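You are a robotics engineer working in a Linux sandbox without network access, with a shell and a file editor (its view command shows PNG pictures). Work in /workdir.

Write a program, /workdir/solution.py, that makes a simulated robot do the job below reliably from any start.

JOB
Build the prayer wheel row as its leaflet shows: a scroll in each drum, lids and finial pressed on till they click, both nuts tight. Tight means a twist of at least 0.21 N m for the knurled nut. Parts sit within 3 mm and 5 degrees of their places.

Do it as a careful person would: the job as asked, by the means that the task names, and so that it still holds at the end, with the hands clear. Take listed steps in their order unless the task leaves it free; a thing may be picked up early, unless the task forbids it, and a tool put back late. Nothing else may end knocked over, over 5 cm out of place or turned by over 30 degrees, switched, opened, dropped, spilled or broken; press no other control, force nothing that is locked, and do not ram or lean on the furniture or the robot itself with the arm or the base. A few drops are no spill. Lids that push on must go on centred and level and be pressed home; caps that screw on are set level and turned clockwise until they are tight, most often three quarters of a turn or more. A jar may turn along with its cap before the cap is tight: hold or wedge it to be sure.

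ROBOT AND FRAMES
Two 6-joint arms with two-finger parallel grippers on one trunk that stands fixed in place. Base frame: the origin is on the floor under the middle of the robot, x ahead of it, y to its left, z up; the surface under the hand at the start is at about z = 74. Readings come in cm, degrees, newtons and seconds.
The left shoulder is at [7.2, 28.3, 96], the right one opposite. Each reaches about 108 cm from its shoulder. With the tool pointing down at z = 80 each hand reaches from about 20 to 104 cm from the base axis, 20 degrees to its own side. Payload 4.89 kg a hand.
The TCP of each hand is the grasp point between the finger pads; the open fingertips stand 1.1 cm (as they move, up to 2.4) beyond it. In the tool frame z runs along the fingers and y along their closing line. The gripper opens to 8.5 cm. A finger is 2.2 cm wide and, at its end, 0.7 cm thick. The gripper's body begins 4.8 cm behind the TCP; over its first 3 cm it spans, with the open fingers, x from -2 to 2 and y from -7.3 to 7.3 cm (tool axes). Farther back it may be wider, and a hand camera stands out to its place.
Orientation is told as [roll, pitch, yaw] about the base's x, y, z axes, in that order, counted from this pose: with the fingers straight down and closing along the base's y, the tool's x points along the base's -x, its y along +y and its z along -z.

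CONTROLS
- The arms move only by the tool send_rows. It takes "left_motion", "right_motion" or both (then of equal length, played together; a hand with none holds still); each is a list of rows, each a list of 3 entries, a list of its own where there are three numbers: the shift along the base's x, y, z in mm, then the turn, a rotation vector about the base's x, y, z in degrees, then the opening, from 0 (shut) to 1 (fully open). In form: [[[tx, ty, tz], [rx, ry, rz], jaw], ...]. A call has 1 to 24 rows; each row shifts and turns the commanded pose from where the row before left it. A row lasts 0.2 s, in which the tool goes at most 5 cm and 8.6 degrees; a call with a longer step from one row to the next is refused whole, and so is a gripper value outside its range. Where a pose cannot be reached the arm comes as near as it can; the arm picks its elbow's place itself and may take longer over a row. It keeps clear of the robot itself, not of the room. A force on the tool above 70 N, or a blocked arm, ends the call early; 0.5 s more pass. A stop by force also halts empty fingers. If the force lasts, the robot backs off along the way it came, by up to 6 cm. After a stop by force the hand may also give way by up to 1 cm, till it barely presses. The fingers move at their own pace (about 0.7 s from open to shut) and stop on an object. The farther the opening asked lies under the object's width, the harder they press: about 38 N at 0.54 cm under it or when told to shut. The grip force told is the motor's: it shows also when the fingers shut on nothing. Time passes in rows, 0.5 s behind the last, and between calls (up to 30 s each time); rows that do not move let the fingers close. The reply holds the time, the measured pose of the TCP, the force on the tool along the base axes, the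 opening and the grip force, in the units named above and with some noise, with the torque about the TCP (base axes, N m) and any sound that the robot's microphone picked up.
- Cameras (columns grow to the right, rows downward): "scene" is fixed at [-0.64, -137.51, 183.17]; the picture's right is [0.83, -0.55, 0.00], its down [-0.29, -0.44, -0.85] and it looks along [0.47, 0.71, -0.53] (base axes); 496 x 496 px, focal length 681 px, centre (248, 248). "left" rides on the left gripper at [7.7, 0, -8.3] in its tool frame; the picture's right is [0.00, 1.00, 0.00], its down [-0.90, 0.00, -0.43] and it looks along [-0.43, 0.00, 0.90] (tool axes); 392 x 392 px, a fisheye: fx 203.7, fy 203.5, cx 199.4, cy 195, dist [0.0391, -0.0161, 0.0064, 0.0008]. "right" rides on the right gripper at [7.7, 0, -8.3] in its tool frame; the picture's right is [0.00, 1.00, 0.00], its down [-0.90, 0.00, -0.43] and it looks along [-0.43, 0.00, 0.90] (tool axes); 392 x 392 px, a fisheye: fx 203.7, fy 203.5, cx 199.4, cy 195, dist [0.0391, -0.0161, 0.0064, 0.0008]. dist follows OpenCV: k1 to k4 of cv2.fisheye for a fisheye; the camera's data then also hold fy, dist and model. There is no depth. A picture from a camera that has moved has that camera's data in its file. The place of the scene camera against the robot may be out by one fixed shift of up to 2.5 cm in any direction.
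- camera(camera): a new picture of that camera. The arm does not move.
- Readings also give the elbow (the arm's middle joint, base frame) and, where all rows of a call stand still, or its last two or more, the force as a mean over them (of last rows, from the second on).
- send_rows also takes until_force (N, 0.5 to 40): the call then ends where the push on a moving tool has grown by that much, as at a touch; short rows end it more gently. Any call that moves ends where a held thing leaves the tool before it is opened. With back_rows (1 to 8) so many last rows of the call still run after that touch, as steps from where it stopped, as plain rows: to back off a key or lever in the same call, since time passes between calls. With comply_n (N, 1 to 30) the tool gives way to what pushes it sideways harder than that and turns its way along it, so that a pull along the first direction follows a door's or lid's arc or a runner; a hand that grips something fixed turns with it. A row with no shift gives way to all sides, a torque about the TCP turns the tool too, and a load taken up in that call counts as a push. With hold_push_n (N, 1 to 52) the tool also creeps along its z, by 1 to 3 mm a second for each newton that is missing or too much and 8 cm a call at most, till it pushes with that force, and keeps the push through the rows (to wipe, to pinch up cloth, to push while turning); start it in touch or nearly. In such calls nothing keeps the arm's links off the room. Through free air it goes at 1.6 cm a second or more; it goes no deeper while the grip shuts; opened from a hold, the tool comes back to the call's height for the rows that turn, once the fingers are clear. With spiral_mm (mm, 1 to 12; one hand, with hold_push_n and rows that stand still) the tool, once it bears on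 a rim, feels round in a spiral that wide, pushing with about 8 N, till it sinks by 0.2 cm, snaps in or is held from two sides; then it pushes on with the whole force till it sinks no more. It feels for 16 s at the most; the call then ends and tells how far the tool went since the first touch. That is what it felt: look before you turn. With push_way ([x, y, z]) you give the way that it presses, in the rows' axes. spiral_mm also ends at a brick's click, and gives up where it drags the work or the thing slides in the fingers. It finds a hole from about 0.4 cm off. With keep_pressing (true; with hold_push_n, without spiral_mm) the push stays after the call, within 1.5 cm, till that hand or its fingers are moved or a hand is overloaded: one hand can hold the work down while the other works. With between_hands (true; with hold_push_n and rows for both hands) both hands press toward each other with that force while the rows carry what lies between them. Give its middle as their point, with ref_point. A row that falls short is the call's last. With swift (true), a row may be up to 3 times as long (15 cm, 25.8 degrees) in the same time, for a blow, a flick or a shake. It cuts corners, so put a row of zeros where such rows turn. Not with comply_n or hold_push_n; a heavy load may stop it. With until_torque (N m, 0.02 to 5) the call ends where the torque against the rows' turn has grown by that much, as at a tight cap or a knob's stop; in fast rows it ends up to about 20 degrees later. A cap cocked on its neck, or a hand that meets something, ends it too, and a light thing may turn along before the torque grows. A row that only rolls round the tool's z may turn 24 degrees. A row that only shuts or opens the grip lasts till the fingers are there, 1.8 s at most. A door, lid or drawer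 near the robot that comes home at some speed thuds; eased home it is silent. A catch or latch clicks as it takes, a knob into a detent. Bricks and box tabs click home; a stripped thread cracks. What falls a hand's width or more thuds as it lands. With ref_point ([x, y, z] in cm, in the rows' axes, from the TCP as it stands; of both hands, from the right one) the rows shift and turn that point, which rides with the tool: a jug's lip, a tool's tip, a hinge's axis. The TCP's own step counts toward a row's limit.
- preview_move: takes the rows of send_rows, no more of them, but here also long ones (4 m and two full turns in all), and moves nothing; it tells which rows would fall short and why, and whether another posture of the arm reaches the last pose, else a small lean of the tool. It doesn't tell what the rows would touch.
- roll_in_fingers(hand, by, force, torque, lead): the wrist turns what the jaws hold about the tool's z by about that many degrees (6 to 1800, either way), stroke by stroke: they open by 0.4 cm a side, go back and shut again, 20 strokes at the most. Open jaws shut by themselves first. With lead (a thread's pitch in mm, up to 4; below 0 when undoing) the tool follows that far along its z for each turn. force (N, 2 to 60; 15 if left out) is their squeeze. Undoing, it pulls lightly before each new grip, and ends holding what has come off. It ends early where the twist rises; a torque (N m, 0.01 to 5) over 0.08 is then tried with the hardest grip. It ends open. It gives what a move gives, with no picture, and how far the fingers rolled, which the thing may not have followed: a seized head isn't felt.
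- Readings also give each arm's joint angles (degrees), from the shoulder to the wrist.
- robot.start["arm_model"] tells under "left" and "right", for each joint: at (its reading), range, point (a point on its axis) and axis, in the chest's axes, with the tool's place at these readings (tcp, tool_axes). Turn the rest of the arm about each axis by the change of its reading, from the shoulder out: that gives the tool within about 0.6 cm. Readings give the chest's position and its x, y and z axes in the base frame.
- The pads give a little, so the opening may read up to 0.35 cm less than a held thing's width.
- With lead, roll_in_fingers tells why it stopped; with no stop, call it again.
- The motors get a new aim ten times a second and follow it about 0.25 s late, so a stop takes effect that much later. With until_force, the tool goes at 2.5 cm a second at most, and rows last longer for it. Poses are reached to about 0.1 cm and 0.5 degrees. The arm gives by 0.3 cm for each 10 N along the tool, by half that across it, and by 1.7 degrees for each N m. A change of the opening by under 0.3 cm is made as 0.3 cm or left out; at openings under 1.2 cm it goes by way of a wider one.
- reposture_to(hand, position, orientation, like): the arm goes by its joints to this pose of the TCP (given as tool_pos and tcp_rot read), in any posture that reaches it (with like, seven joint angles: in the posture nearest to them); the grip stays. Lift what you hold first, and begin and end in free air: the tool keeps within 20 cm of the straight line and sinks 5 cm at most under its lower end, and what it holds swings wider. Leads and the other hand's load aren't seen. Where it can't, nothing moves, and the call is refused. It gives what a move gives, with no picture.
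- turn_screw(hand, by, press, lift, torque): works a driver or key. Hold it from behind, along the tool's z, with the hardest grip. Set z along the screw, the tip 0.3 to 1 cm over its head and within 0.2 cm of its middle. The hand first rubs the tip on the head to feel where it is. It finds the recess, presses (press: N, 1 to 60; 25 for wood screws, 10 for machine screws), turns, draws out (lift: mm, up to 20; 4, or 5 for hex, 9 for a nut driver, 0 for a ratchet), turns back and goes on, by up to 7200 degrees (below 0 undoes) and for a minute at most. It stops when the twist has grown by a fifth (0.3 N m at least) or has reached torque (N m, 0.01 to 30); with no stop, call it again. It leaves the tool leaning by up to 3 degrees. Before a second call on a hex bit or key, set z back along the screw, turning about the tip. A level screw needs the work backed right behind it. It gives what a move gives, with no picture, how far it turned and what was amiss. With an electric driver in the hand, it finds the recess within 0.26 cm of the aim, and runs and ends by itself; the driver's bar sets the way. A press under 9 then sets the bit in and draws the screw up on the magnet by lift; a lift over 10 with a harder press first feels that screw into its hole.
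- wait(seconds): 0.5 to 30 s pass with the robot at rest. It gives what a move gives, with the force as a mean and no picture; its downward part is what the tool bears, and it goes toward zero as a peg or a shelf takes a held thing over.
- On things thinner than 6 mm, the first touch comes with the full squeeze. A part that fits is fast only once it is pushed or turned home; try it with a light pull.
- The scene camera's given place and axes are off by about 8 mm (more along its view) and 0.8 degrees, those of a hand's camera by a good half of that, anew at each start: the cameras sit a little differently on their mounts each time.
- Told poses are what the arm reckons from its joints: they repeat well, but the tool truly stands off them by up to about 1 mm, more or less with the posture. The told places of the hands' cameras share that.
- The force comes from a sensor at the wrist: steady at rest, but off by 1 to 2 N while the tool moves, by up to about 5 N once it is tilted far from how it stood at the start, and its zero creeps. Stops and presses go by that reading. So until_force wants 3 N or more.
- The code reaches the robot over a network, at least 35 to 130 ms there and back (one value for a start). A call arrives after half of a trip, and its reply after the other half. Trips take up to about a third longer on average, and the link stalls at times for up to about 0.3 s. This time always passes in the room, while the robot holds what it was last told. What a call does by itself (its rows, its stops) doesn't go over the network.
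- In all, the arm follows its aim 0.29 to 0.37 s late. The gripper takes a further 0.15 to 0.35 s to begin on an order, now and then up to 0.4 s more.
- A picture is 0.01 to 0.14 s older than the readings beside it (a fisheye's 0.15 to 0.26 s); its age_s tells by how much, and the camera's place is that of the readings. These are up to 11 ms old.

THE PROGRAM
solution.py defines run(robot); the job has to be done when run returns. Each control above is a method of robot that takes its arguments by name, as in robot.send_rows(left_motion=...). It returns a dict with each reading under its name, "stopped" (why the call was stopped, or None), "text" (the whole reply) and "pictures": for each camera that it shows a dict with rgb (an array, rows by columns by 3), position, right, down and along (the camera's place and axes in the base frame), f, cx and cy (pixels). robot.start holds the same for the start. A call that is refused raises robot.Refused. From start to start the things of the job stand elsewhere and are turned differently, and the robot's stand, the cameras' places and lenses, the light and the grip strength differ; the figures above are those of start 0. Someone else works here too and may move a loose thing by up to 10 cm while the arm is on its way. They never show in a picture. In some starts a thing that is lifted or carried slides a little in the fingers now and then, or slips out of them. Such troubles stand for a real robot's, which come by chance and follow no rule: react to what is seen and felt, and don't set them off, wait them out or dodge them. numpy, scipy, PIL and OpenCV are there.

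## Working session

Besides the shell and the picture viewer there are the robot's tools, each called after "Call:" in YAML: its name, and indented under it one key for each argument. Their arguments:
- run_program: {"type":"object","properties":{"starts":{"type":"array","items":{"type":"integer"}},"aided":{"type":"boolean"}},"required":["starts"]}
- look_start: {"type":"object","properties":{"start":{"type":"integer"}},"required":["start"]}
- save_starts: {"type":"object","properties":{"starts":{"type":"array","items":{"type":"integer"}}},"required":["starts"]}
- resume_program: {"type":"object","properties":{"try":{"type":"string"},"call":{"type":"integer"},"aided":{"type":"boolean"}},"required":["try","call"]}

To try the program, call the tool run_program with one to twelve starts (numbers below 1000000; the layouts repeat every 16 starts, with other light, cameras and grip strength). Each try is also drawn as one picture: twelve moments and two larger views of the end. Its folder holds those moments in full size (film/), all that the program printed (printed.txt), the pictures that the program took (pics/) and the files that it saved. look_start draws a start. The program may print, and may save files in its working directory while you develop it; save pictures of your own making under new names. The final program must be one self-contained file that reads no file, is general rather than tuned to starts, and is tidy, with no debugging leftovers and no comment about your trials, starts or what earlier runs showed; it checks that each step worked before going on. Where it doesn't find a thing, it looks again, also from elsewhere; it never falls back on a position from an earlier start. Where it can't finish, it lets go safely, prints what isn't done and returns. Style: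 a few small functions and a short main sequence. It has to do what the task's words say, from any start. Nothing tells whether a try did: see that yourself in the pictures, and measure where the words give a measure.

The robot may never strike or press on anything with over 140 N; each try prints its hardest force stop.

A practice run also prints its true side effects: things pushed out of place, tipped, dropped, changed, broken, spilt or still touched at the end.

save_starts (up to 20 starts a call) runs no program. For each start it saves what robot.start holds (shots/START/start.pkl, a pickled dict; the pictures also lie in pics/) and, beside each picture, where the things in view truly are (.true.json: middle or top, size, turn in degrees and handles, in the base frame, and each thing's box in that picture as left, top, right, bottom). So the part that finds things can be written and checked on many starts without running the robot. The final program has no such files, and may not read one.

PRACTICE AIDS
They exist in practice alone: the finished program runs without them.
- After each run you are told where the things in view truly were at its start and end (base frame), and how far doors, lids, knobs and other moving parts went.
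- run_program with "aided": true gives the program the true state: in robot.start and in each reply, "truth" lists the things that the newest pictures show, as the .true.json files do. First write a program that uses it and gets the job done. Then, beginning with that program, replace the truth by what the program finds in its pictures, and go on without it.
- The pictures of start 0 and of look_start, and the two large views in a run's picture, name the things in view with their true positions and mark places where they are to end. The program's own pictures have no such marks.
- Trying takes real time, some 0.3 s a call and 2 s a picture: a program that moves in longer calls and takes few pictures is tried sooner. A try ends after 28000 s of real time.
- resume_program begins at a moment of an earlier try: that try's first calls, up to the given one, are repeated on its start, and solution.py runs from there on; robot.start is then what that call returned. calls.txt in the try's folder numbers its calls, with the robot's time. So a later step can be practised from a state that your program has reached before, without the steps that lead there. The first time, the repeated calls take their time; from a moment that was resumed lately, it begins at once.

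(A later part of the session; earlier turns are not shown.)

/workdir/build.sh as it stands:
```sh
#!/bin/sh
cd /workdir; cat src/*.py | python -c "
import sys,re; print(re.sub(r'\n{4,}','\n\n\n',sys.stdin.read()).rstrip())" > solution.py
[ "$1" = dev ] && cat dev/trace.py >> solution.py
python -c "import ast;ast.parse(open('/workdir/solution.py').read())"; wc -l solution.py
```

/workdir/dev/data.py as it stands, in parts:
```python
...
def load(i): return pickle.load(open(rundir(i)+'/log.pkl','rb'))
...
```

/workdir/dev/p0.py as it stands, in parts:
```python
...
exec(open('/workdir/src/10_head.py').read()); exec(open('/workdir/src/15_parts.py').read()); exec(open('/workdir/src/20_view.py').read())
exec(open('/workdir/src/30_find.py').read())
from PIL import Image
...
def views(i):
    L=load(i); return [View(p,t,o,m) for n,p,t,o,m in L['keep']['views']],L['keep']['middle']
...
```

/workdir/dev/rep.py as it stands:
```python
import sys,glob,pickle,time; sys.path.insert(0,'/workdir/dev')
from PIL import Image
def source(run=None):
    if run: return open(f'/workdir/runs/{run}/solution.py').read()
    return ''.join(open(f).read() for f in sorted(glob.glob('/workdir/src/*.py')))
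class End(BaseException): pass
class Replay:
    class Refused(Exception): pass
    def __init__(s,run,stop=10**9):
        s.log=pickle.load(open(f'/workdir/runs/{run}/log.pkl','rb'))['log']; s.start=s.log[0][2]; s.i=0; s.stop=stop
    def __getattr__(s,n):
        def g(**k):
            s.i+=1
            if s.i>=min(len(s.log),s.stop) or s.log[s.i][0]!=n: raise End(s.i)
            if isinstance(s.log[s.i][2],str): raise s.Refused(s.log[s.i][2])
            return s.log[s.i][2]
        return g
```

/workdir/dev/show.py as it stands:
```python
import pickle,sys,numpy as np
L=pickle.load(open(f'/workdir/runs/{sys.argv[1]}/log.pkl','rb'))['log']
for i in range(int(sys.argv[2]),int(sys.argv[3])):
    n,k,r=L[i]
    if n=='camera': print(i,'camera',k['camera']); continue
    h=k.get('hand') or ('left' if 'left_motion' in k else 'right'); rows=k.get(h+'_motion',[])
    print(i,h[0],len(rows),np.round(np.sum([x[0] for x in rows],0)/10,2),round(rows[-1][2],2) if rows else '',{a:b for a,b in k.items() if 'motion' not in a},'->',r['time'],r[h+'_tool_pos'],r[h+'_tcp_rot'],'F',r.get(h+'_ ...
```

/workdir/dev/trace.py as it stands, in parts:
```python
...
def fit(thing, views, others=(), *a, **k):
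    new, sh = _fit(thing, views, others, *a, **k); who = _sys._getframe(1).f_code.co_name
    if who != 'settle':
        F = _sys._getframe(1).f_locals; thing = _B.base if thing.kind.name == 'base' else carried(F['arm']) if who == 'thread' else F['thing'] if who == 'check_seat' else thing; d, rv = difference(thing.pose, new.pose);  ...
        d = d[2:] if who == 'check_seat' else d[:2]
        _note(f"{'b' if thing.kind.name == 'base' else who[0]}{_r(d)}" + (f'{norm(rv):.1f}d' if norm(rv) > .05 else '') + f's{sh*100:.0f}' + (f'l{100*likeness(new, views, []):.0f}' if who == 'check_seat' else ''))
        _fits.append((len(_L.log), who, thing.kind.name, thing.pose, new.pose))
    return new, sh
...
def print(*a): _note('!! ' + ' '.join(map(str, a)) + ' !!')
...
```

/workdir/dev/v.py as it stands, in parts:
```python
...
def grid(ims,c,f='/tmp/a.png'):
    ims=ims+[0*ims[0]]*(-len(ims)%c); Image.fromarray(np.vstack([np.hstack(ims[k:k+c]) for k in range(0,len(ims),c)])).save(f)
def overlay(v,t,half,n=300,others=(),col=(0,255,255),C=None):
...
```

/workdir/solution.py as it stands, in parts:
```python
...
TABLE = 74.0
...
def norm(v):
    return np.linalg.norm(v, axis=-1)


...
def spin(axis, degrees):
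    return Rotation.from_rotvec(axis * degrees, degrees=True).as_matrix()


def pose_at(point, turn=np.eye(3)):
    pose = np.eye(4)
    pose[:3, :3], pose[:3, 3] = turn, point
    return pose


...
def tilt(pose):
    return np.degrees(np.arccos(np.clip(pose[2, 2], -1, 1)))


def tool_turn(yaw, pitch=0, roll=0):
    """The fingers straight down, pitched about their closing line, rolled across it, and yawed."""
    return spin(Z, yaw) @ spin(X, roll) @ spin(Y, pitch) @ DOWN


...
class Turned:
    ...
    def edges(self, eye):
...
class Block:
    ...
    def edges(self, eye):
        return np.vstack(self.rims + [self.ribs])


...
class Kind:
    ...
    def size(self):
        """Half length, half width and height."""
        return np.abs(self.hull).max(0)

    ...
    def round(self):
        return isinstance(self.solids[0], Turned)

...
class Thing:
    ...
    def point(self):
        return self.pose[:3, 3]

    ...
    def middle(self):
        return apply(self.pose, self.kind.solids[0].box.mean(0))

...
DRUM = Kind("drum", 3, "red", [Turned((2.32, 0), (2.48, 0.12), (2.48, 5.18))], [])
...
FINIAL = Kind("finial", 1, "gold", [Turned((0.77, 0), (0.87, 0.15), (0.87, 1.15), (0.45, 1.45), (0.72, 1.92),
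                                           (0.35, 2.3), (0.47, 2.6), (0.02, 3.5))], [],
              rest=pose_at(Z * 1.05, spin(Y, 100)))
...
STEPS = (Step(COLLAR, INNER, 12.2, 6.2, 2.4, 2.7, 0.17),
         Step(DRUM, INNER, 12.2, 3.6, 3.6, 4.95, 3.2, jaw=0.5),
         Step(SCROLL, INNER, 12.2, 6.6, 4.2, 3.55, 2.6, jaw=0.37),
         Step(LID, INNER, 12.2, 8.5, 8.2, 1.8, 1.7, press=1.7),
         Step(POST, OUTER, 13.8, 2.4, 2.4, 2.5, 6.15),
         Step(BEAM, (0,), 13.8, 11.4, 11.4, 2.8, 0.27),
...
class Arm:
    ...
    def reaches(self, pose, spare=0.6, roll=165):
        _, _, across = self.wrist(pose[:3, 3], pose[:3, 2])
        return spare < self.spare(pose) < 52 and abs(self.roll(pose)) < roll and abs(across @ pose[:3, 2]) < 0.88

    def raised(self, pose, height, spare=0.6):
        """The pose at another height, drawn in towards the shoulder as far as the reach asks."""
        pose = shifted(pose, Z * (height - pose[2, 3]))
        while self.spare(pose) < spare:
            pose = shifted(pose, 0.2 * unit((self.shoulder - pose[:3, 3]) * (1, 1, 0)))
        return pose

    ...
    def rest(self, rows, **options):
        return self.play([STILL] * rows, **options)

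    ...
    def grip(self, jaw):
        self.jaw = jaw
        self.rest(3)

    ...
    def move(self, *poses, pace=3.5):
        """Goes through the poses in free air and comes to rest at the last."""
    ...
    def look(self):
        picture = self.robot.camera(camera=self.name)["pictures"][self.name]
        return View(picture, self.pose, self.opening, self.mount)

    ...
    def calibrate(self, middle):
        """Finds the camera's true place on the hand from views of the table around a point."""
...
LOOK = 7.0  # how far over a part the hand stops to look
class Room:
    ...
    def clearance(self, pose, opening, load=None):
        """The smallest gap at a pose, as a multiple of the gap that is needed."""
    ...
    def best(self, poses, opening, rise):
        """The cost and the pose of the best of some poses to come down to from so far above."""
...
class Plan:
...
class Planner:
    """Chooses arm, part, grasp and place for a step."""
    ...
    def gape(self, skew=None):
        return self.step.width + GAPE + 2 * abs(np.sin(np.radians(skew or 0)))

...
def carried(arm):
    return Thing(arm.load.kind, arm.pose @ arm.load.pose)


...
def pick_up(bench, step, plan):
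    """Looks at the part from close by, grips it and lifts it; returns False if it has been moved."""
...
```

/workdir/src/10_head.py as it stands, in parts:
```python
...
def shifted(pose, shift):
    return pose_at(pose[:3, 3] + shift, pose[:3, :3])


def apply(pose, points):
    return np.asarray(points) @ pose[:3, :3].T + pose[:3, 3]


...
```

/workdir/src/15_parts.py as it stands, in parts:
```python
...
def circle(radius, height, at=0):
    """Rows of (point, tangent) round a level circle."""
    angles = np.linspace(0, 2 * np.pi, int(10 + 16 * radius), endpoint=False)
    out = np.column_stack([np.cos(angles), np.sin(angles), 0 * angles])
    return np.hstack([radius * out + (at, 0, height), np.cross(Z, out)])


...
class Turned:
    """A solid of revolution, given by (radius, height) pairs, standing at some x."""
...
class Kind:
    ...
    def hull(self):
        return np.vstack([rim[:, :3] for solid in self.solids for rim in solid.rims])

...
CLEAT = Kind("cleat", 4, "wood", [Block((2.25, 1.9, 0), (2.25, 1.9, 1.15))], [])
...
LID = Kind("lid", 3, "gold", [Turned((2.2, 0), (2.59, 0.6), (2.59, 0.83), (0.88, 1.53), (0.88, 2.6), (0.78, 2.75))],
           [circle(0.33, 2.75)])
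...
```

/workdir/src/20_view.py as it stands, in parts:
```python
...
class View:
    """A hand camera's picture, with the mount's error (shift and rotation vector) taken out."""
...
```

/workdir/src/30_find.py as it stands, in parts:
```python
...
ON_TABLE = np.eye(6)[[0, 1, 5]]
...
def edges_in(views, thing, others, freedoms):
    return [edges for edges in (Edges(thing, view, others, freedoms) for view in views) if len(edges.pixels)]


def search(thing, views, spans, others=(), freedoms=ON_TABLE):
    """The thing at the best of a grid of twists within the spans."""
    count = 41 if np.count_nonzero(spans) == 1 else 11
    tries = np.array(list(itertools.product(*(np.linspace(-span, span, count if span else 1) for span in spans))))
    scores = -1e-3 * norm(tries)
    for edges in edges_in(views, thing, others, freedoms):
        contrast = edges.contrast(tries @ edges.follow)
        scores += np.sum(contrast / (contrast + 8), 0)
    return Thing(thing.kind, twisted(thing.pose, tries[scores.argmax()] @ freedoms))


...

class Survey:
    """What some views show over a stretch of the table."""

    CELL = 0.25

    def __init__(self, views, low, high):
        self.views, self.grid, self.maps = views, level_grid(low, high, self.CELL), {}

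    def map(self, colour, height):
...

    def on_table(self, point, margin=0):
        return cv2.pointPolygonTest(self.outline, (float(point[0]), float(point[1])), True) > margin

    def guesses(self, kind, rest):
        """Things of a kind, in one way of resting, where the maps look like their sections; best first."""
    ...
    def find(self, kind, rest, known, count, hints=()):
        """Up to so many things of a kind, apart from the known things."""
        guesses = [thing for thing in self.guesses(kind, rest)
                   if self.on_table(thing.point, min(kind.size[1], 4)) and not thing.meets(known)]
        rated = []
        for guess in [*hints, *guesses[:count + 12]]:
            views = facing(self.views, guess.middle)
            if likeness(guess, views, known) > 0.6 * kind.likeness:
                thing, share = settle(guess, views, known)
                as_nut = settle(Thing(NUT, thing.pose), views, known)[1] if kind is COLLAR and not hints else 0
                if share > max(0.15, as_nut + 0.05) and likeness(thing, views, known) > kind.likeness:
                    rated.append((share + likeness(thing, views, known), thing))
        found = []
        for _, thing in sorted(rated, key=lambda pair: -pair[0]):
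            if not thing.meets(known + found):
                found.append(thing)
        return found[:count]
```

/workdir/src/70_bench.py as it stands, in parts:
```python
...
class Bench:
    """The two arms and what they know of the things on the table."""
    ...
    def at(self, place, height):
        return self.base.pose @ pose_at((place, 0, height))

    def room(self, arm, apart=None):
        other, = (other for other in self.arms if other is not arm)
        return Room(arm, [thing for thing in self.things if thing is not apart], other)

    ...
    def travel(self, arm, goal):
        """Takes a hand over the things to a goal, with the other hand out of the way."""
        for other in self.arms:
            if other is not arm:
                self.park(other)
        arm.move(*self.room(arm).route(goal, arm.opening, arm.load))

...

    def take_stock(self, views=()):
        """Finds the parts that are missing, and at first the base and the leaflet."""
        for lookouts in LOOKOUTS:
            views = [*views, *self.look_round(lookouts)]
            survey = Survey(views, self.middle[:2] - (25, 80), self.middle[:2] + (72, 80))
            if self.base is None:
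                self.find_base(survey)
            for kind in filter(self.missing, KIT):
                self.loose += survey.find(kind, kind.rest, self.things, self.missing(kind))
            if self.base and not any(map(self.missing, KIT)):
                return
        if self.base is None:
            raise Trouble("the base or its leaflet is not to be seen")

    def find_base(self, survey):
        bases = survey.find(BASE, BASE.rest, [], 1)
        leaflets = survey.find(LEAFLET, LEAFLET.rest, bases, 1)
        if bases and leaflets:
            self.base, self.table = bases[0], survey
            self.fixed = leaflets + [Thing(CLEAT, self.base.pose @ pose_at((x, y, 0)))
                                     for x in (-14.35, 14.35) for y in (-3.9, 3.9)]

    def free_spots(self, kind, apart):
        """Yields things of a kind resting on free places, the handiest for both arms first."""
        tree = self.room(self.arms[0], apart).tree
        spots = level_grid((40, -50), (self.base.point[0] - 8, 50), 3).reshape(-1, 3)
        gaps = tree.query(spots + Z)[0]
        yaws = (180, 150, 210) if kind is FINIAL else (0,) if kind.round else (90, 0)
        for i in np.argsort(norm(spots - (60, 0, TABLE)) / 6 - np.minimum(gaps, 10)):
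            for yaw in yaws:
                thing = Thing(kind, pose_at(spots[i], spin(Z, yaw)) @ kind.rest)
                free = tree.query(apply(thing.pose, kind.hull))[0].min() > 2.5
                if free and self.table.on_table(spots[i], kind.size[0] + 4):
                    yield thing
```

```bash
cd /workdir/dev; python show.py 018_start0 308 320; echo; python show.py 018_start9 179 190; echo;  python show.py 018_start7 103 114; cat ../runs/018_start6/printed.txt | head -40; python - <<'E'
import pickle
L=pickle.load(open('/workdir/runs/018_start6/log.pkl','rb'))['log']
for n,k,r in L[226:232]:
    if n=='camera':
        for t in r.get('truth',[]):
            if 'lid' in str(t.get('name')): print(t)
E
```

```text
308 r 24 [-42.26 -47.33  18.87] 0.36 {} -> 712.5 [40.57, -56.31, 111.96] [-0.4, -0.3, 9.2] F [0.2, 0.2, 0.0] 3.04  
309 r 6 [-6.74 -7.76  0.  ] 0.36 {} -> 714.4 [33.88, -64.09, 111.97] [-0.4, -0.1, -0.3] F [-0.07, -0.33, 0.06] 3.04  
310 l 24 [ 64.05 -41.34  -3.33] 0.36 {} -> 720.0 [98.02, 22.76, 108.53] [-0.2, -23.9, -10.1] F [-0.5, -0.4, -0.2] 3.17  
311 l 9 [  3.43  -0.72 -23.31] 0.36 {} -> 722.5 [101.39, 22.04, 85.26] [-0.2, -23.9, -10.1] F [-0.45, -0.69, -0.29] 3.17  
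312 camera left
313 l 3 [-0.01 -0.08 -0.97] 0.36 {} -> 724.0 [101.42, 21.93, 84.32] [0.3, -24.1, -10.3] F [-0.57, -0.42, 0.06] 3.17  
314 l 24 [ 0.    0.   -5.78] 0.36 {'until_force': 6} -> 729.4 [101.41, 22.01, 78.49] [0.3, -24.1, -10.3] F [-1.0, -0.7, -0.1] 3.17  
315 l 2 [ 0.    0.   -0.24] 0.36 {'until_force': 6} -> 730.5 [101.43, 21.97, 78.29] [0.3, -24.1, -10.3] F [-1.6, -0.4, 0.0] 3.17  
316 l 3 [0. 0. 0.] 0 {} -> 732.4 [101.43, 21.98, 78.3] [0.3, -24.1, -10.3] F [-0.82, -0.61, 0.41] 1.72  
317 camera left
318 l 5 [0. 0. 7.] 0 {} -> 734.0 [101.4, 21.95, 85.35] [0.3, -24.1, -10.3] F [-0.62, -0.34, -0.69] 0.0  ng left the tool; the commanded pose is now the measured one
319 l 17 [-28.67  -5.08  16.65] 1.0 {} -> 738.2 [72.8, 16.86, 101.95] [-0.1, -0.3, -0.2] F [-0.33, -0.8, -0.76] 8.51  

179 l 19 [-8.38 42.72 -7.7 ] 0.57 {} -> 407.4 [74.62, 37.69, 85.94] [-0.1, -8.1, 10.2] F [-0.2, -0.26, 0.56] 4.92  
180 camera left
181 l 3 [-0.11 -0.02 -0.93] 0.57 {} -> 408.8 [74.49, 37.66, 85.09] [-0.1, -8.1, 10.2] F [-0.88, -0.16, 0.45] 4.92  
182 l 24 [ 0.    0.   -5.84] 0.57 {'until_force': 6} -> 414.2 [74.53, 37.68, 79.33] [-0.1, -8.1, 10.2] F [-0.3, -0.5, 0.6] 4.92  
183 l 2 [ 0.    0.   -0.24] 0.57 {'until_force': 6} -> 415.3 [74.52, 37.65, 79.02] [-0.1, -8.1, 10.2] F [-0.4, -0.6, 0.8] 4.92  
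184 l 3 [0. 0. 0.] 0.37 {} -> 417.5 [74.5, 37.66, 79.05] [0.0, -8.1, 10.2] F [-0.69, -0.37, 0.72] 3.6  
185 camera left
186 l 5 [0. 0. 7.] 0.37 {} -> 419.2 [74.51, 37.71, 86.04] [-0.1, -8.1, 10.2] F [-1.01, 0.23, -0.09] 3.6  
187 l 19 [  8.39 -42.61   6.71] 0.37 {} -> 420.5 [74.99, 35.09, 96.05] [0.3, -7.5, 6.7] F [-1.0, 0.4, -0.3] 3.08 thud ng left the tool; the commanded pose is now the measured one
188 l 15 [  2.34 -34.51   5.95] 1.0 {} -> 424.1 [77.25, 0.6, 101.96] [0.0, -0.2, 0.1] F [-0.75, -0.7, 1.06] 8.52  
189 camera left

103 l 24 [-39.98  43.7   21.29] 0.46 {} -> 255.2 [43.1, 53.86, 111.96] [0.0, -0.1, -16.1] F [-0.2, 0.5, -0.2] 3.92  
104 l 7 [-9.01 10.12  0.  ] 0.46 {} -> 257.3 [34.1, 63.98, 111.95] [0.2, 0.0, -0.3] F [-1.05, 0.04, -0.26] 3.92  
105 r 24 [ 30.44  53.41 -15.84] 0.47 {} -> 263.7 [64.49, -10.46, 96.17] [0.1, 0.0, 20.3] F [0.4, -1.0, -0.1] 3.96  
106 r 6 [  0.     0.   -12.67] 0.47 {} -> 265.6 [64.49, -10.46, 83.48] [0.1, 0.0, 20.3] F [1.05, -0.24, -0.17] 3.96  
107 camera right
108 r 3 [ 0.02 -0.03 -0.97] 0.47 {} -> 267.1 [64.48, -10.45, 82.53] [0.1, -0.1, 19.8] F [-0.43, -0.41, 0.1] 3.96  
109 r 24 [ 0.    0.   -5.78] 0.47 {'until_force': 6} -> 272.6 [64.49, -10.53, 76.78] [0.1, 0.0, 19.8] F [-0.3, -0.7, 0.5] 3.96  
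110 r 2 [ 0.    0.   -0.24] 0.47 {'until_force': 6} -> 273.7 [64.48, -10.52, 76.51] [0.1, -0.1, 19.8] F [0.4, -1.2, -0.5] 3.96  
111 r 3 [0. 0. 0.] 0 {} -> 275.7 [64.48, -10.52, 76.51] [0.1, 0.0, 19.8] F [0.19, -1.0, -0.31] 2.81  
112 camera right
113 r 5 [0. 0. 7.] 0 {} -> 277.1 [64.49, -10.52, 83.53] [0.1, -0.1, 19.8] F [-0.21, -0.75, -0.07] 0.0  ng left the tool; the commanded pose is now the measured one
CRASH                                    ~~~~~~~~~~~~~^^^^^^^^^^^^^^^^
  File "solution.py", line 902, in fetch
    raise Trouble(f"no {kind.name} can be reached")
<run_path>.Trouble: no lid can be reached

1 notes end t=722.6 calls=327 cpu=27
{'name': 'drum lid', 'centre': [81.3, 22.8, 75.4], 'size': [5.4, 5.4, 2.8], 'yaw': 122.0, 'tilt': 0, 'foot_top_z': [74.0, 76.8]}
{'name': 'drum lid', 'centre': [100.8, 22.1, 75.4], 'size': [5.4, 5.4, 2.8], 'yaw': 169.0, 'tilt': 0, 'foot_top_z': [74.0, 76.8]}
{'name': 'drum lid', 'centre': [84.1, 35.1, 75.4], 'size': [5.4, 5.4, 2.8], 'yaw': -68.0, 'tilt': 180, 'foot_top_z': [74.0, 76.8]}
{'name': 'drum lid', 'centre': [81.3, 22.8, 75.4], 'size': [5.4, 5.4, 2.8], 'yaw': 122.0, 'tilt': 0, 'foot_top_z': [74.0, 76.8]}
{'name': 'drum lid', 'centre': [100.8, 22.1, 75.4], 'size': [5.4, 5.4, 2.8], 'yaw': 169.0, 'tilt': 0, 'foot_top_z': [74.0, 76.8]}
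{'name': 'drum lid', 'centre': [84.1, 35.1, 75.4], 'size': [5.4, 5.4, 2.8], 'yaw': -68.0, 'tilt': 180, 'foot_top_z': [74.0, 76.8]}
{'name': 'drum lid', 'centre': [81.3, 22.8, 75.4], 'size': [5.4, 5.4, 2.8], 'yaw': 122.0, 'tilt': 0, 'foot_top_z': [74.0, 76.8]}
{'name': 'drum lid', 'centre': [100.8, 22.1, 75.4], 'size': [5.4, 5.4, 2.8], 'yaw': 169.0, 'tilt': 0, 'foot_top_z': [74.0, 76.8]}
{'name': 'drum lid', 'centre': [84.1, 35.1, 75.4], 'size': [5.4, 5.4, 2.8], 'yaw': -68.0, 'tilt': 180, 'foot_top_z': [74.0, 76.8]}
```

```bash
cd /workdir && python - <<'E'
import re
p='src/70_bench.py'; s=open(p).read()
s=s.replace('''    def take_stock(self, views=()):''','''    def look_about(self, arm, point):
        """Close, slanting views of a place on the table from up to three sides."""
        room, arm.jaw, views = self.room(arm), 1.0, []
        poses = [pose_at((*point[:2], TABLE), spin(Z, yaw)) @ pose_at((-6, 0, 12), tool_turn(0, -20))
                 for yaw in range(-120, 121, 15)]
        poses = [pose for pose in poses if room.best([pose], 8.5, LOOK)[1] is not None]
        for pose in poses[::max(1, (len(poses) - 1) // 2)][:3]:
            self.travel(arm, pose)
            views.append(arm.look())
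        return views

    def take_stock(self, views=()):''')
s=s.replace('self.base, self.table = bases[0], survey','self.base, self.table = bases[0], survey.outline')
s=s.replace('self.table.on_table(spots[i], kind.size[0] + 4)','within(self.table, spots[i], kind.size[0] + 4)')
open(p,'w').write(s)
p='src/30_find.py'; s=open(p).read()
s=s.replace('''    def on_table(self, point, margin=0):
        return cv2.pointPolygonTest(self.outline, (float(point[0]), float(point[1])), True) > margin

''','')
s=s.replace('self.on_table(thing.point, min(kind.size[1], 4))','within(self.outline, thing.point, min(kind.size[1], 4))')
s=s.replace('''class Survey:''','''def within(outline, point, margin):
    return cv2.pointPolygonTest(outline, (float(point[0]), float(point[1])), True) > margin


class Survey:''')
s=s.replace('''        contrast = edges.contrast(tries @ edges.follow)
        scores += np.sum(contrast / (contrast + 8), 0)
''','''        for some in np.array_split(np.arange(len(tries)), count):
            contrast = edges.contrast(tries[some] @ edges.follow)
            scores[some] += np.sum(contrast / (contrast + 8), 0)
''')
open(p,'w').write(s)
E
cat > dev/drops.py <<'E'


import pickle as _pk
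def run(robot):
    bench = Bench(robot); views = []; data = []; rng = np.random.default_rng(int(abs(bench.middle[1]) * 1000))
    for arm in bench.arms:
        bench.travel(arm, arm.raised(arm.pose, TABLE + 28))
        views += arm.calibrate(bench.middle + (10, 22 * arm.side, 0))
    bench.take_stock(views); del views
    todo = [t for t in bench.loose if t.kind is not FINIAL]; rng.shuffle(todo)
    name = {'drum lid': 'lid'}
    for t in todo:
        step = next(s for s in STEPS if s.kind is t.kind)
        try:
            P = Planner(bench, step); plan = None
            for pitch in (0, -16, 16, -32):
                for arm in sorted(bench.arms, key=lambda a: -a.side * t.point[1]):
                    pick = P.pick(arm, t, pitch)[1]
                    if pick is not None and plan is None: plan = Plan(arm, t, P.gape(), pick, pick)
            if plan is None or not pick_up(bench, step, plan): print('skip', t.kind.name); continue
            arm = plan.arm; pose = arm.raised(arm.pose, arm.pose[2, 3] + rng.uniform(1, 9), 3)
            for _ in range(30):
                goal = pose_at(pose[:3, 3], spin(pose[:3, 1], rng.uniform(-60, 60)) @ pose[:3, :3])
                if arm.reaches(goal) and bench.room(arm).clearance(goal, 8.5, arm.load) > 1.5: pose = goal; break
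            arm.move(pose); at = carried(arm); arm.grip(1.0); arm.load = None; arm.rest(8)
            vs = bench.look_about(arm, at.point)
            truth = robot.camera(camera=arm.name).get('truth', [])
            data.append(dict(kind=t.kind.name, at=at.pose, views=[(v.picture, v.tool, v.opening, arm.mount) for v in vs], truth=truth,
                             known=[(o.kind.name, o.pose) for o in bench.things], table=bench.table))
            same = [x for x in truth if t.kind.name in x['name'] and not (t.kind is DRUM and 'lid' in x['name'])
                    and all(norm(np.array(x['centre'][:2]) - o.middle[:2]) > 1.5 for o in bench.things)]
            print(t.kind.name, len(vs), f'h{at.point[2]-TABLE:.0f} t{tilt(at.pose):.0f}', [(x['tilt'], x['foot_top_z'], round(float(norm(np.array(x['centre'][:2]) - at.middle[:2])), 1)) for x in same])
            for x in same: bench.fixed.append(Thing(DRUM if t.kind.round else t.kind, pose_at((*x['centre'][:2], TABLE), spin(Z, x['yaw']))))
        except Trouble as e:
            print('trouble', e); arm = plan.arm; arm.grip(1.0); arm.load = None
    _pk.dump(data, open('drops.pkl', 'wb'))
E
./build.sh && cat dev/drops.py >> solution.py
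```

```text
1218 solution.py
```

Call:
run_program:
  starts: [16,19,21,26]
  aided: true

```text
start 16: the program ran to its end; ended at 855 s after 372 calls; force stops 0; side effects: pw lid2 was dropped, not set down; pw lid3 was dropped, not set down; pw nut1 was dropped, not set down; pw lid1 was dropped, not set down; pw roof was dropped, not set down; pw collar2 was dropped, not set down; picture: runs/019_start16/film.png
truly, at the start (base frame, cm): bearing collar middle [83.1, 22.3, 74.6], turned 90.0 degrees; copper drum middle [67.7, 10.0, 76.6], turned -173.0 degrees; prayer scroll middle [70.1, 0.2, 75.9], turned 171.0 degrees; bearing collar middle [57.3, 16.8, 74.6], turned 70.0 degrees; copper drum middle [56.5, 32.0, 76.6], turned -101.0 degrees; prayer scroll middle [87.9, 32.5, 75.9], turned -80.0 degrees; bearing collar middle [75.1, -15.4, 74.6], turned -49.0 degrees; copper drum middle [80.8, 37.0, 76.6], turned 82.0 degrees; prayer scroll middle [91.0, 41.5, 75.9], turned 57.0 degrees; turned post middle [111.9, -32.3, 78.5], turned 88.0 degrees; turned post middle [92.8, -19.1, 78.5], turned -159.0 degrees; top beam middle [55.1, -8.7, 75.1], turned 125.0 degrees; ridged roof middle [87.8, -37.3, 76.2], turned -76.0 degrees; drum lid middle [93.9, -11.9, 75.4], turned 76.0 degrees; drum lid middle [97.6, 30.1, 75.4], turned -1.0 degrees; drum lid middle [101.9, 21.8, 75.4], turned -168.0 degrees
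truly, at the end (base frame, cm): 
post 3 h11 t2 [(90, [73.5, 77.0], 6.6)]
lid 3 h15 t15 [(131, [72.0, 79.2], 5.0)]
collar 3 h15 t46 [(180, [74.0, 75.2], 7.2)]
drum 3 h12 t1 [(90, [73.3, 79.7], 5.5)]
roof 3 h16 t21 [(0, [74.0, 78.4], 0.9)]
scroll 3 h14 t21 [(90, [73.3, 78.2], 4.0), (0, [74.0, 77.8], 37.0)]
lid 3 h13 t28 [(131, [72.0, 79.2], 8.4)]
drum 3 h10 t49 [(0, [74.0, 79.2], 1.6)]
collar 3 h12 t54 []
scroll 3 h13 t54 []
nut 3 h16 t2 []
drum 3 h11 t19 []
lid 3 h12 t8 []
beam 3 h9 t50 []
nut 3 h12 t1 []
collar 3 h10 t38 []
skip post
skip scroll

start 19: the program ran to its end; ended at 844 s after 364 calls; force stops 0; side effects: pw lid1 was dropped, not set down; pw nut2 was dropped, not set down; pw drum3 was dropped, not set down; pw drum2 was dropped, not set down; pw collar3 was dropped, not set down; picture: runs/019_start19/film.png
truly, at the start (base frame, cm): bearing collar middle [67.2, -7.7, 74.6], turned 152.0 degrees; copper drum middle [63.1, 21.0, 76.6], turned -73.0 degrees; prayer scroll middle [93.5, 7.1, 75.9], turned -44.0 degrees; bearing collar middle [66.9, -17.0, 74.6], turned 152.0 degrees; copper drum middle [92.2, 17.0, 76.6], turned -155.0 degrees; prayer scroll middle [93.3, 27.5, 75.9], turned 14.0 degrees; bearing collar middle [65.6, -25.4, 74.6], turned 13.0 degrees; copper drum middle [91.9, 44.3, 76.6], turned 95.0 degrees; prayer scroll middle [65.1, 34.5, 75.9], turned 147.0 degrees; turned post middle [59.6, -30.5, 78.5], turned -151.0 degrees; turned post middle [65.4, -30.3, 78.5], turned -175.0 degrees; top beam middle [100.3, -30.7, 75.1], turned -87.0 degrees; ridged roof middle [87.6, -30.0, 76.2], turned -86.0 degrees; drum lid middle [80.8, 37.4, 75.4], turned -176.0 degrees; drum lid middle [68.9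, 1.0, 75.4], turned -135.0 degrees; drum lid middle [78.1, 22.3, 75.4], turned 72.0 degrees
truly, at the end (base frame, cm): bearing collar middle [77.4, -0.6, 74.6], turned 128.0 degrees; copper drum middle [56.5, 22.0, 76.5], turned -98.0 degrees; prayer scroll middle [92.6, 3.1, 75.9], turned -44.0 degrees; bearing collar middle [69.7, -19.1, 74.6], turned -42.0 degrees; copper drum middle [76.2, 19.1, 76.6], turned 29.0 degrees; prayer scroll middle [96.2, 23.0, 75.7], turned 25.0 degrees; bearing collar middle [61.8, -12.0, 74.6], turned 13.0 degrees; copper drum middle [96.3, 50.5, 76.5], turned 141.0 degrees; prayer scroll middle [57.8, 36.3, 75.7], turned 76.0 degrees; turned post middle [56.9, -26.1, 75.3], turned 41.0 degrees; turned post middle [65.6, -31.3, 78.5], turned 142.0 degrees; top beam middle [100.7, -27.4, 75.0], turned -77.0 degrees; ridged roof middle [81.6, -29.5, 76.2], turned -87.0 degrees; drum lid middle [84.1, 42.5, 75.6], turned 147.0 degrees; drum lid middle [74.4, 1.4, 75.6], turned 1.0 degrees; drum lid middle [84.7, 22.9, 75.6], turned 44.0 degrees
collar 3 h11 t29 [(180, [74.0, 75.2], 2.7)]
nut 3 h12 t14 []
scroll 3 h11 t25 [(0, [74.0, 77.8], 3.4)]
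scroll 3 h15 t43 [(90, [73.3, 78.2], 5.2)]
scroll 3 h16 t52 [(90, [73.3, 78.2], 5.4)]
lid 3 h14 t45 [(131, [72.0, 79.2], 4.6)]
collar 3 h15 t40 [(180, [74.0, 75.2], 12.8)]
collar 3 h9 t26 [(180, [74.0, 75.2], 11.5)]
drum 3 h12 t6 [(90, [73.2, 79.9], 7.5)]
lid 3 h9 t16 [(131, [72.0, 79.2], 6.2)]
post 3 h14 t14 [(90, [73.5, 77.0], 5.9)]
drum 3 h12 t14 [(90, [73.1, 80.0], 5.9)]
skip post
drum 3 h15 t3 [(180, [74.0, 79.2], 12.6)]
trouble the roof is not where it was
lid 3 h12 t43 [(131, [72.0, 79.2], 4.9)]
skip nut
beam 3 h10 t32 [(142, [73.3, 76.8], 3.4)]

start 21: the program ran to its end; ended at 922 s after 407 calls; force stops 0; side effects: pw drum3 on the floor; pw beam was dropped, not set down; pw collar2 was dropped, not set down; pw drum3 was dropped, not set down; pw lid1 was dropped, not set down; pw collar3 was dropped, not set down; picture: runs/019_start21/film.png
truly, at the start (base frame, cm): bearing collar middle [72.4, 30.0, 74.6], turned 60.0 degrees; copper drum middle [68.7, 42.9, 76.6], turned -9.0 degrees; prayer scroll middle [94.0, 24.4, 75.9], turned -118.0 degrees; bearing collar middle [74.4, -5.9, 74.6], turned -2.0 degrees; copper drum middle [53.9, 29.0, 76.6], turned -21.0 degrees; prayer scroll middle [71.4, 7.7, 75.9], turned 78.0 degrees; bearing collar middle [66.1, 22.2, 74.6], turned 152.0 degrees; copper drum middle [58.4, 20.1, 76.6], turned -19.0 degrees; prayer scroll middle [89.8, 50.0, 75.9], turned -77.0 degrees; turned post middle [69.4, 1.7, 78.5], turned -176.0 degrees; turned post middle [94.9, 9.3, 78.5], turned -110.0 degrees; top beam middle [62.9, -16.3, 75.1], turned -88.0 degrees; ridged roof middle [82.3, -26.5, 76.2], turned 124.0 degrees; drum lid middle [84.8, 27.3, 75.4], turned 91.0 degrees; drum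 lid middle [72.3, 59.8, 75.4], turned -41.0 degrees; drum lid middle [98.2, 43.5, 75.4], turned 89.0 degrees
truly, at the end (base frame, cm): bearing collar middle [68.0, 26.8, 74.6], turned -129.0 degrees; copper drum middle [62.2, 47.0, 76.5], turned 78.0 degrees; prayer scroll middle [93.3, 29.4, 75.7], turned 155.0 degrees; bearing collar middle [76.6, -8.0, 75.3], turned -68.0 degrees; copper drum middle [45.9, 30.4, 76.5], turned -106.0 degrees; prayer scroll middle [73.7, 13.2, 75.7], turned 155.0 degrees; bearing collar middle [65.2, 19.2, 74.6], turned 127.0 degrees; copper drum middle [14.3, 31.2, 2.5], turned -53.0 degrees; prayer scroll middle [92.3, 48.5, 75.9], turned -76.0 degrees; turned post middle [73.1, 9.4, 75.3], turned 52.0 degrees; turned post middle [88.7, 13.3, 75.3], turned 4.0 degrees; top beam middle [62.3, -8.2, 75.1], turned -87.0 degrees; ridged roof middle [83.4, -28.3, 76.2], turned 124.0 degrees; drum lid middle [96.0, 14.9, 75.4], turned 64.0 degrees; drum lid middle [75.1, 63.2, 75.6], turned 130.0 degrees; drum lid middle [98.5, 45.4, 75.6], turned -46.0 degrees
collar 3 h11 t40 [(180, [74.0, 75.2], 4.6)]
scroll 3 h12 t29 [(90, [73.3, 78.2], 4.8)]
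beam 3 h15 t49 [(0, [74.0, 76.2], 6.6)]
drum 3 h16 t51 [(90, [-0.8, 5.8], 43.5)]
post 3 h14 t41 [(90, [73.5, 77.0], 8.4)]
lid 3 h9 t6 [(131, [72.0, 79.2], 1.7)]
drum 3 h8 t10 [(90, [73.3, 79.8], 7.4)]
post 3 h12 t58 [(90, [73.5, 77.0], 8.8)]
nut 3 h15 t27 []
collar 3 h17 t59 [(38, [73.7, 76.9], 1.8)]
collar 3 h16 t48 [(0, [74.0, 75.2], 1.9)]
drum 3 h9 t20 [(90, [73.4, 79.7], 7.3)]
nut 3 h12 t12 []
scroll 3 h15 t55 [(0, [74.0, 77.8], 2.1)]
lid 3 h15 t59 [(0, [74.0, 76.8], 14.3)]
lid 3 h10 t37 [(131, [72.0, 79.2], 2.8)]
scroll 3 h16 t9 [(90, [73.3, 78.2], 4.8)]
roof 3 h11 t20 [(0, [74.0, 78.4], 1.1)]

start 26: the program ran to its end; ended at 872 s after 386 calls; force stops 0; side effects: pw nut2 was dropped, not set down; pw collar2 was dropped, not set down; pw nut1 was dropped, not set down; pw collar1 was dropped, not set down; picture: runs/019_start26/film.png
truly, at the start (base frame, cm): bearing collar middle [90.7, -10.1, 74.6], turned -91.0 degrees; copper drum middle [60.3, 5.5, 76.6], turned -177.0 degrees; prayer scroll middle [61.3, -6.5, 75.9], turned -24.0 degrees; bearing collar middle [71.7, 10.2, 74.6], turned -162.0 degrees; copper drum middle [96.9, 16.0, 76.6], turned 19.0 degrees; prayer scroll middle [87.2, 8.4, 75.9], turned 146.0 degrees; bearing collar middle [93.3, 8.5, 74.6], turned -116.0 degrees; copper drum middle [75.3, 38.5, 76.6], turned 98.0 degrees; prayer scroll middle [77.6, 16.2, 75.9], turned 30.0 degrees; turned post middle [92.1, -66.0, 78.5], turned 161.0 degrees; turned post middle [95.5, -44.6, 78.5], turned 75.0 degrees; top beam middle [62.8, -37.9, 75.1], turned -66.0 degrees; ridged roof middle [78.1, -41.3, 76.2], turned -90.0 degrees; drum lid middle [91.2, 37.3, 75.4], turned 92.0 degrees; drum lid middle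 [69.5, 20.0, 75.4], turned -23.0 degrees; drum lid middle [99.6, 32.7, 75.4], turned -143.0 degrees
truly, at the end (base frame, cm): bearing collar middle [100.4, -2.7, 74.6], turned -20.0 degrees; copper drum middle [66.1, 6.8, 76.5], turned 95.0 degrees; prayer scroll middle [59.3, -10.4, 75.7], turned -43.0 degrees; bearing collar middle [70.3, 9.3, 74.6], turned 32.0 degrees; copper drum middle [106.0, 15.4, 76.5], turned 90.0 degrees; prayer scroll middle [90.2, 7.4, 75.9], turned 159.0 degrees; bearing collar middle [93.3, 8.5, 74.6], turned -116.0 degrees; copper drum middle [83.2, 38.1, 76.5], turned 91.0 degrees; prayer scroll middle [77.6, 16.2, 75.9], turned 25.0 degrees; turned post middle [99.5, -67.1, 75.3], turned -81.0 degrees; turned post middle [98.5, -41.9, 75.3], turned 108.0 degrees; top beam middle [63.2, -38.8, 75.1], turned -66.0 degrees; ridged roof middle [78.4, -39.9, 76.2], turned -92.0 degrees; drum lid middle [92.8, 37.4, 75.6], turned -74.0 degrees; drum lid middle [61.9, 13.5, 75.4], turned -72.0 degrees; drum lid middle [98.3, 29.1, 75.4], turned 110.0 degrees
nut 3 h13 t35 []
scroll 3 h10 t15 [(0, [74.0, 77.8], 2.6)]
nut 3 h13 t38 []
skip collar
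scroll 3 h13 t2 [(0, [74.0, 77.8], 0.1)]
lid 3 h9 t3 [(180, [74.0, 76.8], 4.0)]
scroll 3 h14 t24 [(90, [73.3, 78.2], 5.2)]
beam 3 h10 t13 [(0, [74.0, 76.2], 0.5)]
drum 3 h10 t9 [(90, [73.0, 80.1], 5.6)]
collar 3 h16 t59 [(180, [74.0, 75.2], 3.4)]
post 3 h17 t50 [(90, [73.5, 77.0], 8.0)]
lid 3 h10 t10 [(131, [72.0, 79.2], 2.1)]
drum 3 h10 t30 [(90, [73.1, 80.0], 7.7)]
lid 3 h11 t32 [(0, [74.0, 76.8], 9.3)]
drum 3 h9 t18 [(90, [73.0, 80.0], 7.2)]
roof 3 h12 t24 [(0, [74.0, 78.4], 0.3)]
collar 3 h15 t2 [(0, [74.0, 75.2], 15.6)]
post 3 h15 t17 [(90, [73.5, 77.0], 6.5)]
```

```bash
cd /workdir/dev && cat > d.py <<'E'
from v import *
def drops():
    out=[]
    for f in sorted(glob.glob('/workdir/runs/019_start*/drops.pkl')):
        for d in pickle.load(open(f,'rb')):
            d['run']=f.split('/')[-2]; out.append(d)
    return out
def dviews(d): return [View(*a) for a in d['views']]
KK={**K,'cleat':CLEAT}
def dknown(d): return [Thing(KK[n],p) for n,p in d['known']]
def dtruth(d):
    known=dknown(d); k=d['kind']
    same=[x for x in d['truth'] if k in x['name'] and not (k=='drum' and 'lid' in x['name']) and all(norm(np.array(x['centre'][:2])-o.middle[:2])>1.5 for o in known)]
    same.sort(key=lambda x:norm(np.array(x['centre'][:2])-d['at'][:2,3]))
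    return same[0] if same else None
E
cat > d1.py <<'E'
from d import *
D=drops(); print(len(D)); ims=[]
for i,d in enumerate(D):
    t=dtruth(d)
    if d['kind']=='collar' and t:
        print(i,t['tilt'],end='; ')
        for v in dviews(d): ims.append(overlay(v,None,2.6,130,col=None,C=np.array(t['centre'])))
grid(ims,9)
print({x['name'] for d in D for x in d['truth']})
E
OMP_NUM_THREADS=1 python d1.py
```

```text
66
2 180; 16 180; 22 180; 23 180; 31 180; 40 38; 41 0; 57 180; 64 0; {'turned post', 'knurled nut', 'top beam', 'ridged roof', 'drum lid', 'prayer scroll', 'bearing collar', 'copper drum'}
```

View /tmp/a.png

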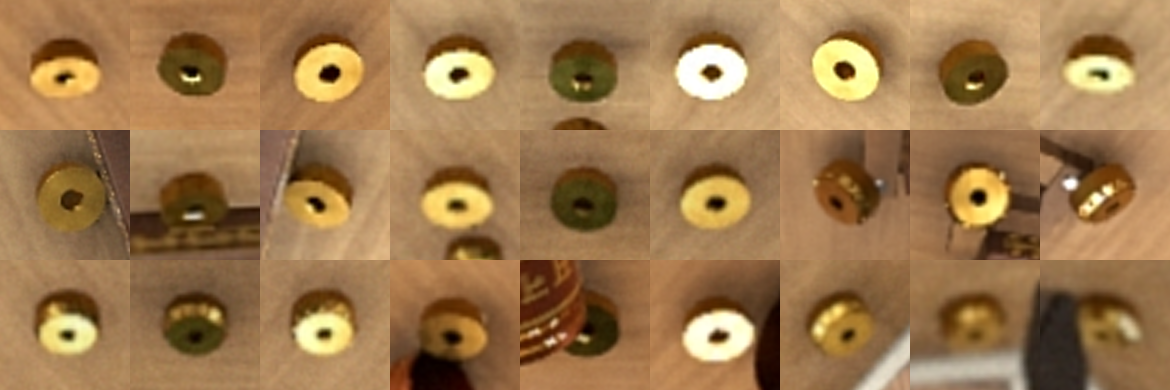

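```bash
cd /workdir/dev && cat > d1.py <<'E'
from d import *
D=drops(); ims=[]; seen={}
for k in ('drum','lid','nut','beam'):
  for i,d in enumerate(D):
    t=dtruth(d)
    if d['kind']!=k: continue
    if k=='nut': print(i,'nut',t and t['tilt'])
    key=(k,t['tilt'] if t else None)
    if k!='nut' and (not t or seen.get(key,0)>=1+(key in (('drum',90),))): continue
    seen[key]=seen.get(key,0)+1
    print(i,key,end='; ')
    for v in dviews(d): ims.append(overlay(v,None,dict(drum=4.5,lid=3.8,nut=8,beam=17)[k] if not (k=='nut' and t) else 2.6,130,col=None,C=np.array(t['centre']) if t else np.r_[d['at'][:2,3],75]))
grid(ims,9)
E
OMP_NUM_THREADS=1 python d1.py
```

```text
3 ('drum', 90); 7 ('drum', 0); 24 ('drum', 90); 28 ('drum', 180); 1 ('lid', 131); 45 ('lid', 0); 53 ('lid', 180); 10 nut None
10 ('nut', None); 14 nut None
14 ('nut', None); 17 nut None
17 ('nut', None); 39 nut None
39 ('nut', None); 43 nut None
43 ('nut', None); 49 nut None
49 ('nut', None); 51 nut None
51 ('nut', None); 30 ('beam', 142); 33 ('beam', 0); 
```

View /tmp/a.png

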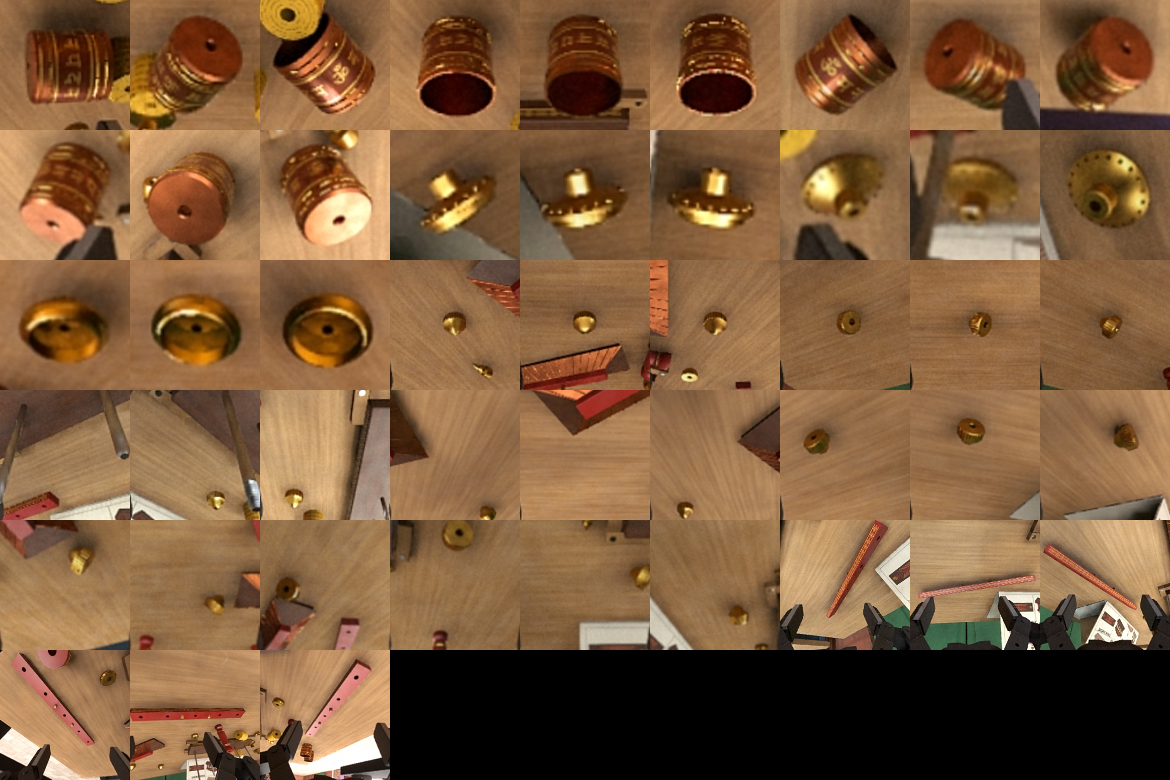

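```bash
cd /workdir/dev && cat > d2.py <<'E'
from d import *
D=drops(); ims=[]
def resting(kind,t):
    turn=spin(Y,t); return pose_at(-Z*(kind.hull@turn.T)[:,2].min(),turn)
def best(kind,tl,c,V,known):
    out=[]
    for yaw in (range(0,360,20) if tl%180 else [0]):
        t=Thing(kind,pose_at(0*Z,spin(Z,yaw))@resting(kind,tl)); t=Thing(kind,shifted(t.pose,np.r_[c[:2]-t.middle[:2],0]+TABLE*Z))
        out.append(fit(search(t,V,(0.5,0.5,0),known),V,known))
    return max(out,key=lambda p:p[1])
import pickle
res=[]
for i,d in enumerate(D):
    t=dtruth(d)
    if d['kind']=='lid' and t:
        V=dviews(d); kn=dknown(d); th,s=best(LID,t['tilt'],np.array(t['centre']),V,kn); print(i,t['tilt'],round(s,2),np.round(apply(th.pose,(0,0,1.4))-t['centre'],2)); res.append((i,th.pose))
        if len(ims)<12 and s>.3 or i==53:
            for v in V: ims.append(overlay(v,th,3.4,240,kn))
grid(ims,6); pickle.dump(res,open('/tmp/lids.pkl','wb'))
E
OMP_NUM_THREADS=1 python d2.py
```

```text
1 131 0.29 [-0.14 -0.11 -0.02]
6 131 0.26 [ 0.04  0.1  -0.02]
21 131 0.29 [-0.   -0.05 -0.02]
25 131 0.27 [ 0.03 -0.06 -0.02]
29 131 0.31 [ 0.   -0.13 -0.02]
36 131 0.29 [ 0.14 -0.01 -0.02]
45 0 0.31 [0.12 0.01 0.  ]
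46 131 0.32 [-0.   -0.04 -0.02]
53 180 0.32 [-0.11  0.15 -0.05]
59 131 0.27 [-0.16  0.1  -0.02]
61 0 0.34 [-0.04  0.03  0.  ]
```

View /tmp/a.png

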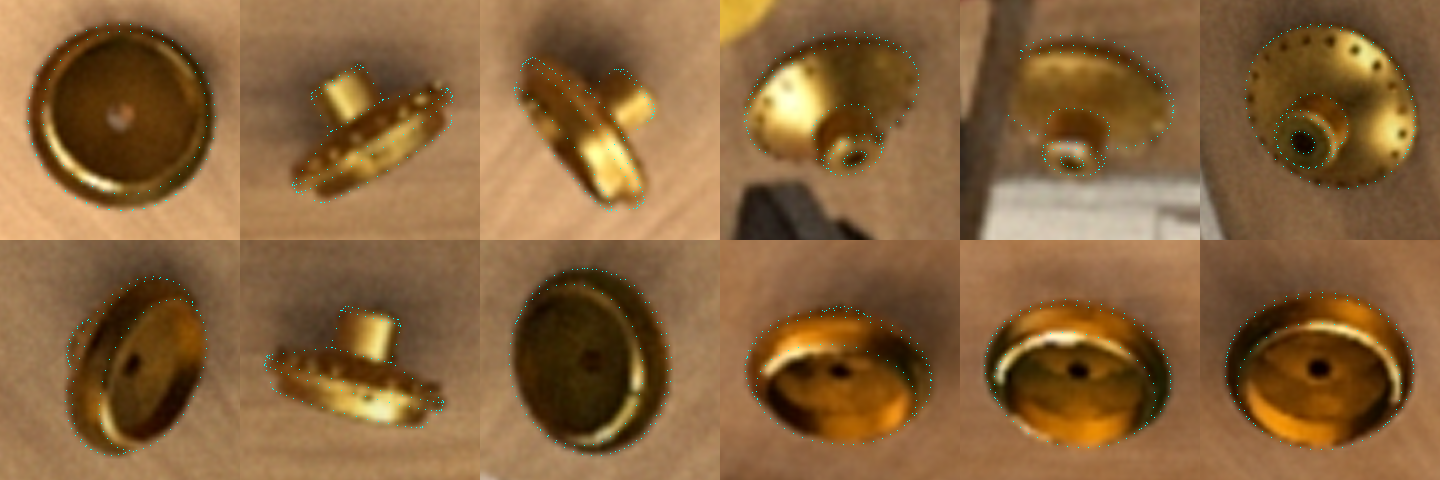

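```bash
cd /workdir/dev && cat > d3.py <<'E'
from d import *
from scipy.optimize import minimize
D=drops(); res=pickle.load(open('/tmp/lids.pkl','rb'))
S=[(dviews(D[i]),dknown(D[i]),p) for i,p in res]
def mk(q): return replace(LID,solids=[Turned((q[0],0),(q[1],q[2]),(q[3],q[2]+0.02),(q[3],q[4]),(q[5],q[6]),(q[5],q[7]),(q[8],2.78))],holes=[circle(.33,2.78),circle(q[9],0)])
def sc(q,refit=False):
    k=mk(q); tot=n=0
    for j,(V,kn,p) in enumerate(S):
        t=Thing(k,p)
        if refit: t,_=fit(t,V,kn,np.eye(6)[[0,1,2,5]]); S[j]=(V,kn,t.pose)
        for e in edges_in(V,t,[],ON_TABLE):
            c=e.contrast(np.zeros((len(e.pixels),1,2))); tot+=(c/(c+8)).sum(); n+=len(c)
    return tot/n
q=np.array([2.2,2.22,.62,2.62,.85,.88,1.53,2.6,.78,1.95])
for it in range(3):
    print(round(sc(q,True),4),q.round(2))
    for j in range(len(q)):
        xs=q[j]+np.linspace(-.12,.12,7); ys=[]
        for x in xs:
            r=q.copy(); r[j]=x; ys.append(sc(r) if r[4]>r[2]+.05 and r[7]<2.76 else 0)
        q[j]=xs[np.argmax(ys)]
print(round(sc(q,True),4),q.round(2)); print([round(apply(p,mk(q).hull)[:,2].min()-74,2) for _,_,p in S])
E
OMP_NUM_THREADS=1 python d3.py
```

```text
0.4492 [2.2  2.22 0.62 2.62 0.85 0.88 1.53 2.6  0.78 1.95]
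0.4609 [2.2  2.1  0.74 2.58 0.85 0.76 1.53 2.64 0.74 1.95]
0.4612 [2.2  2.02 0.74 2.58 0.85 0.76 1.53 2.68 0.74 1.95]
0.4637 [2.2  1.9  0.74 2.58 0.85 0.76 1.53 2.68 0.74 1.95]
[np.float64(-0.26), np.float64(-0.14), np.float64(-0.08), np.float64(-0.05), np.float64(-0.08), np.float64(-0.07), np.float64(0.04), np.float64(-0.03), np.float64(0.02), np.float64(-0.11), np.float64(0.06)]
```

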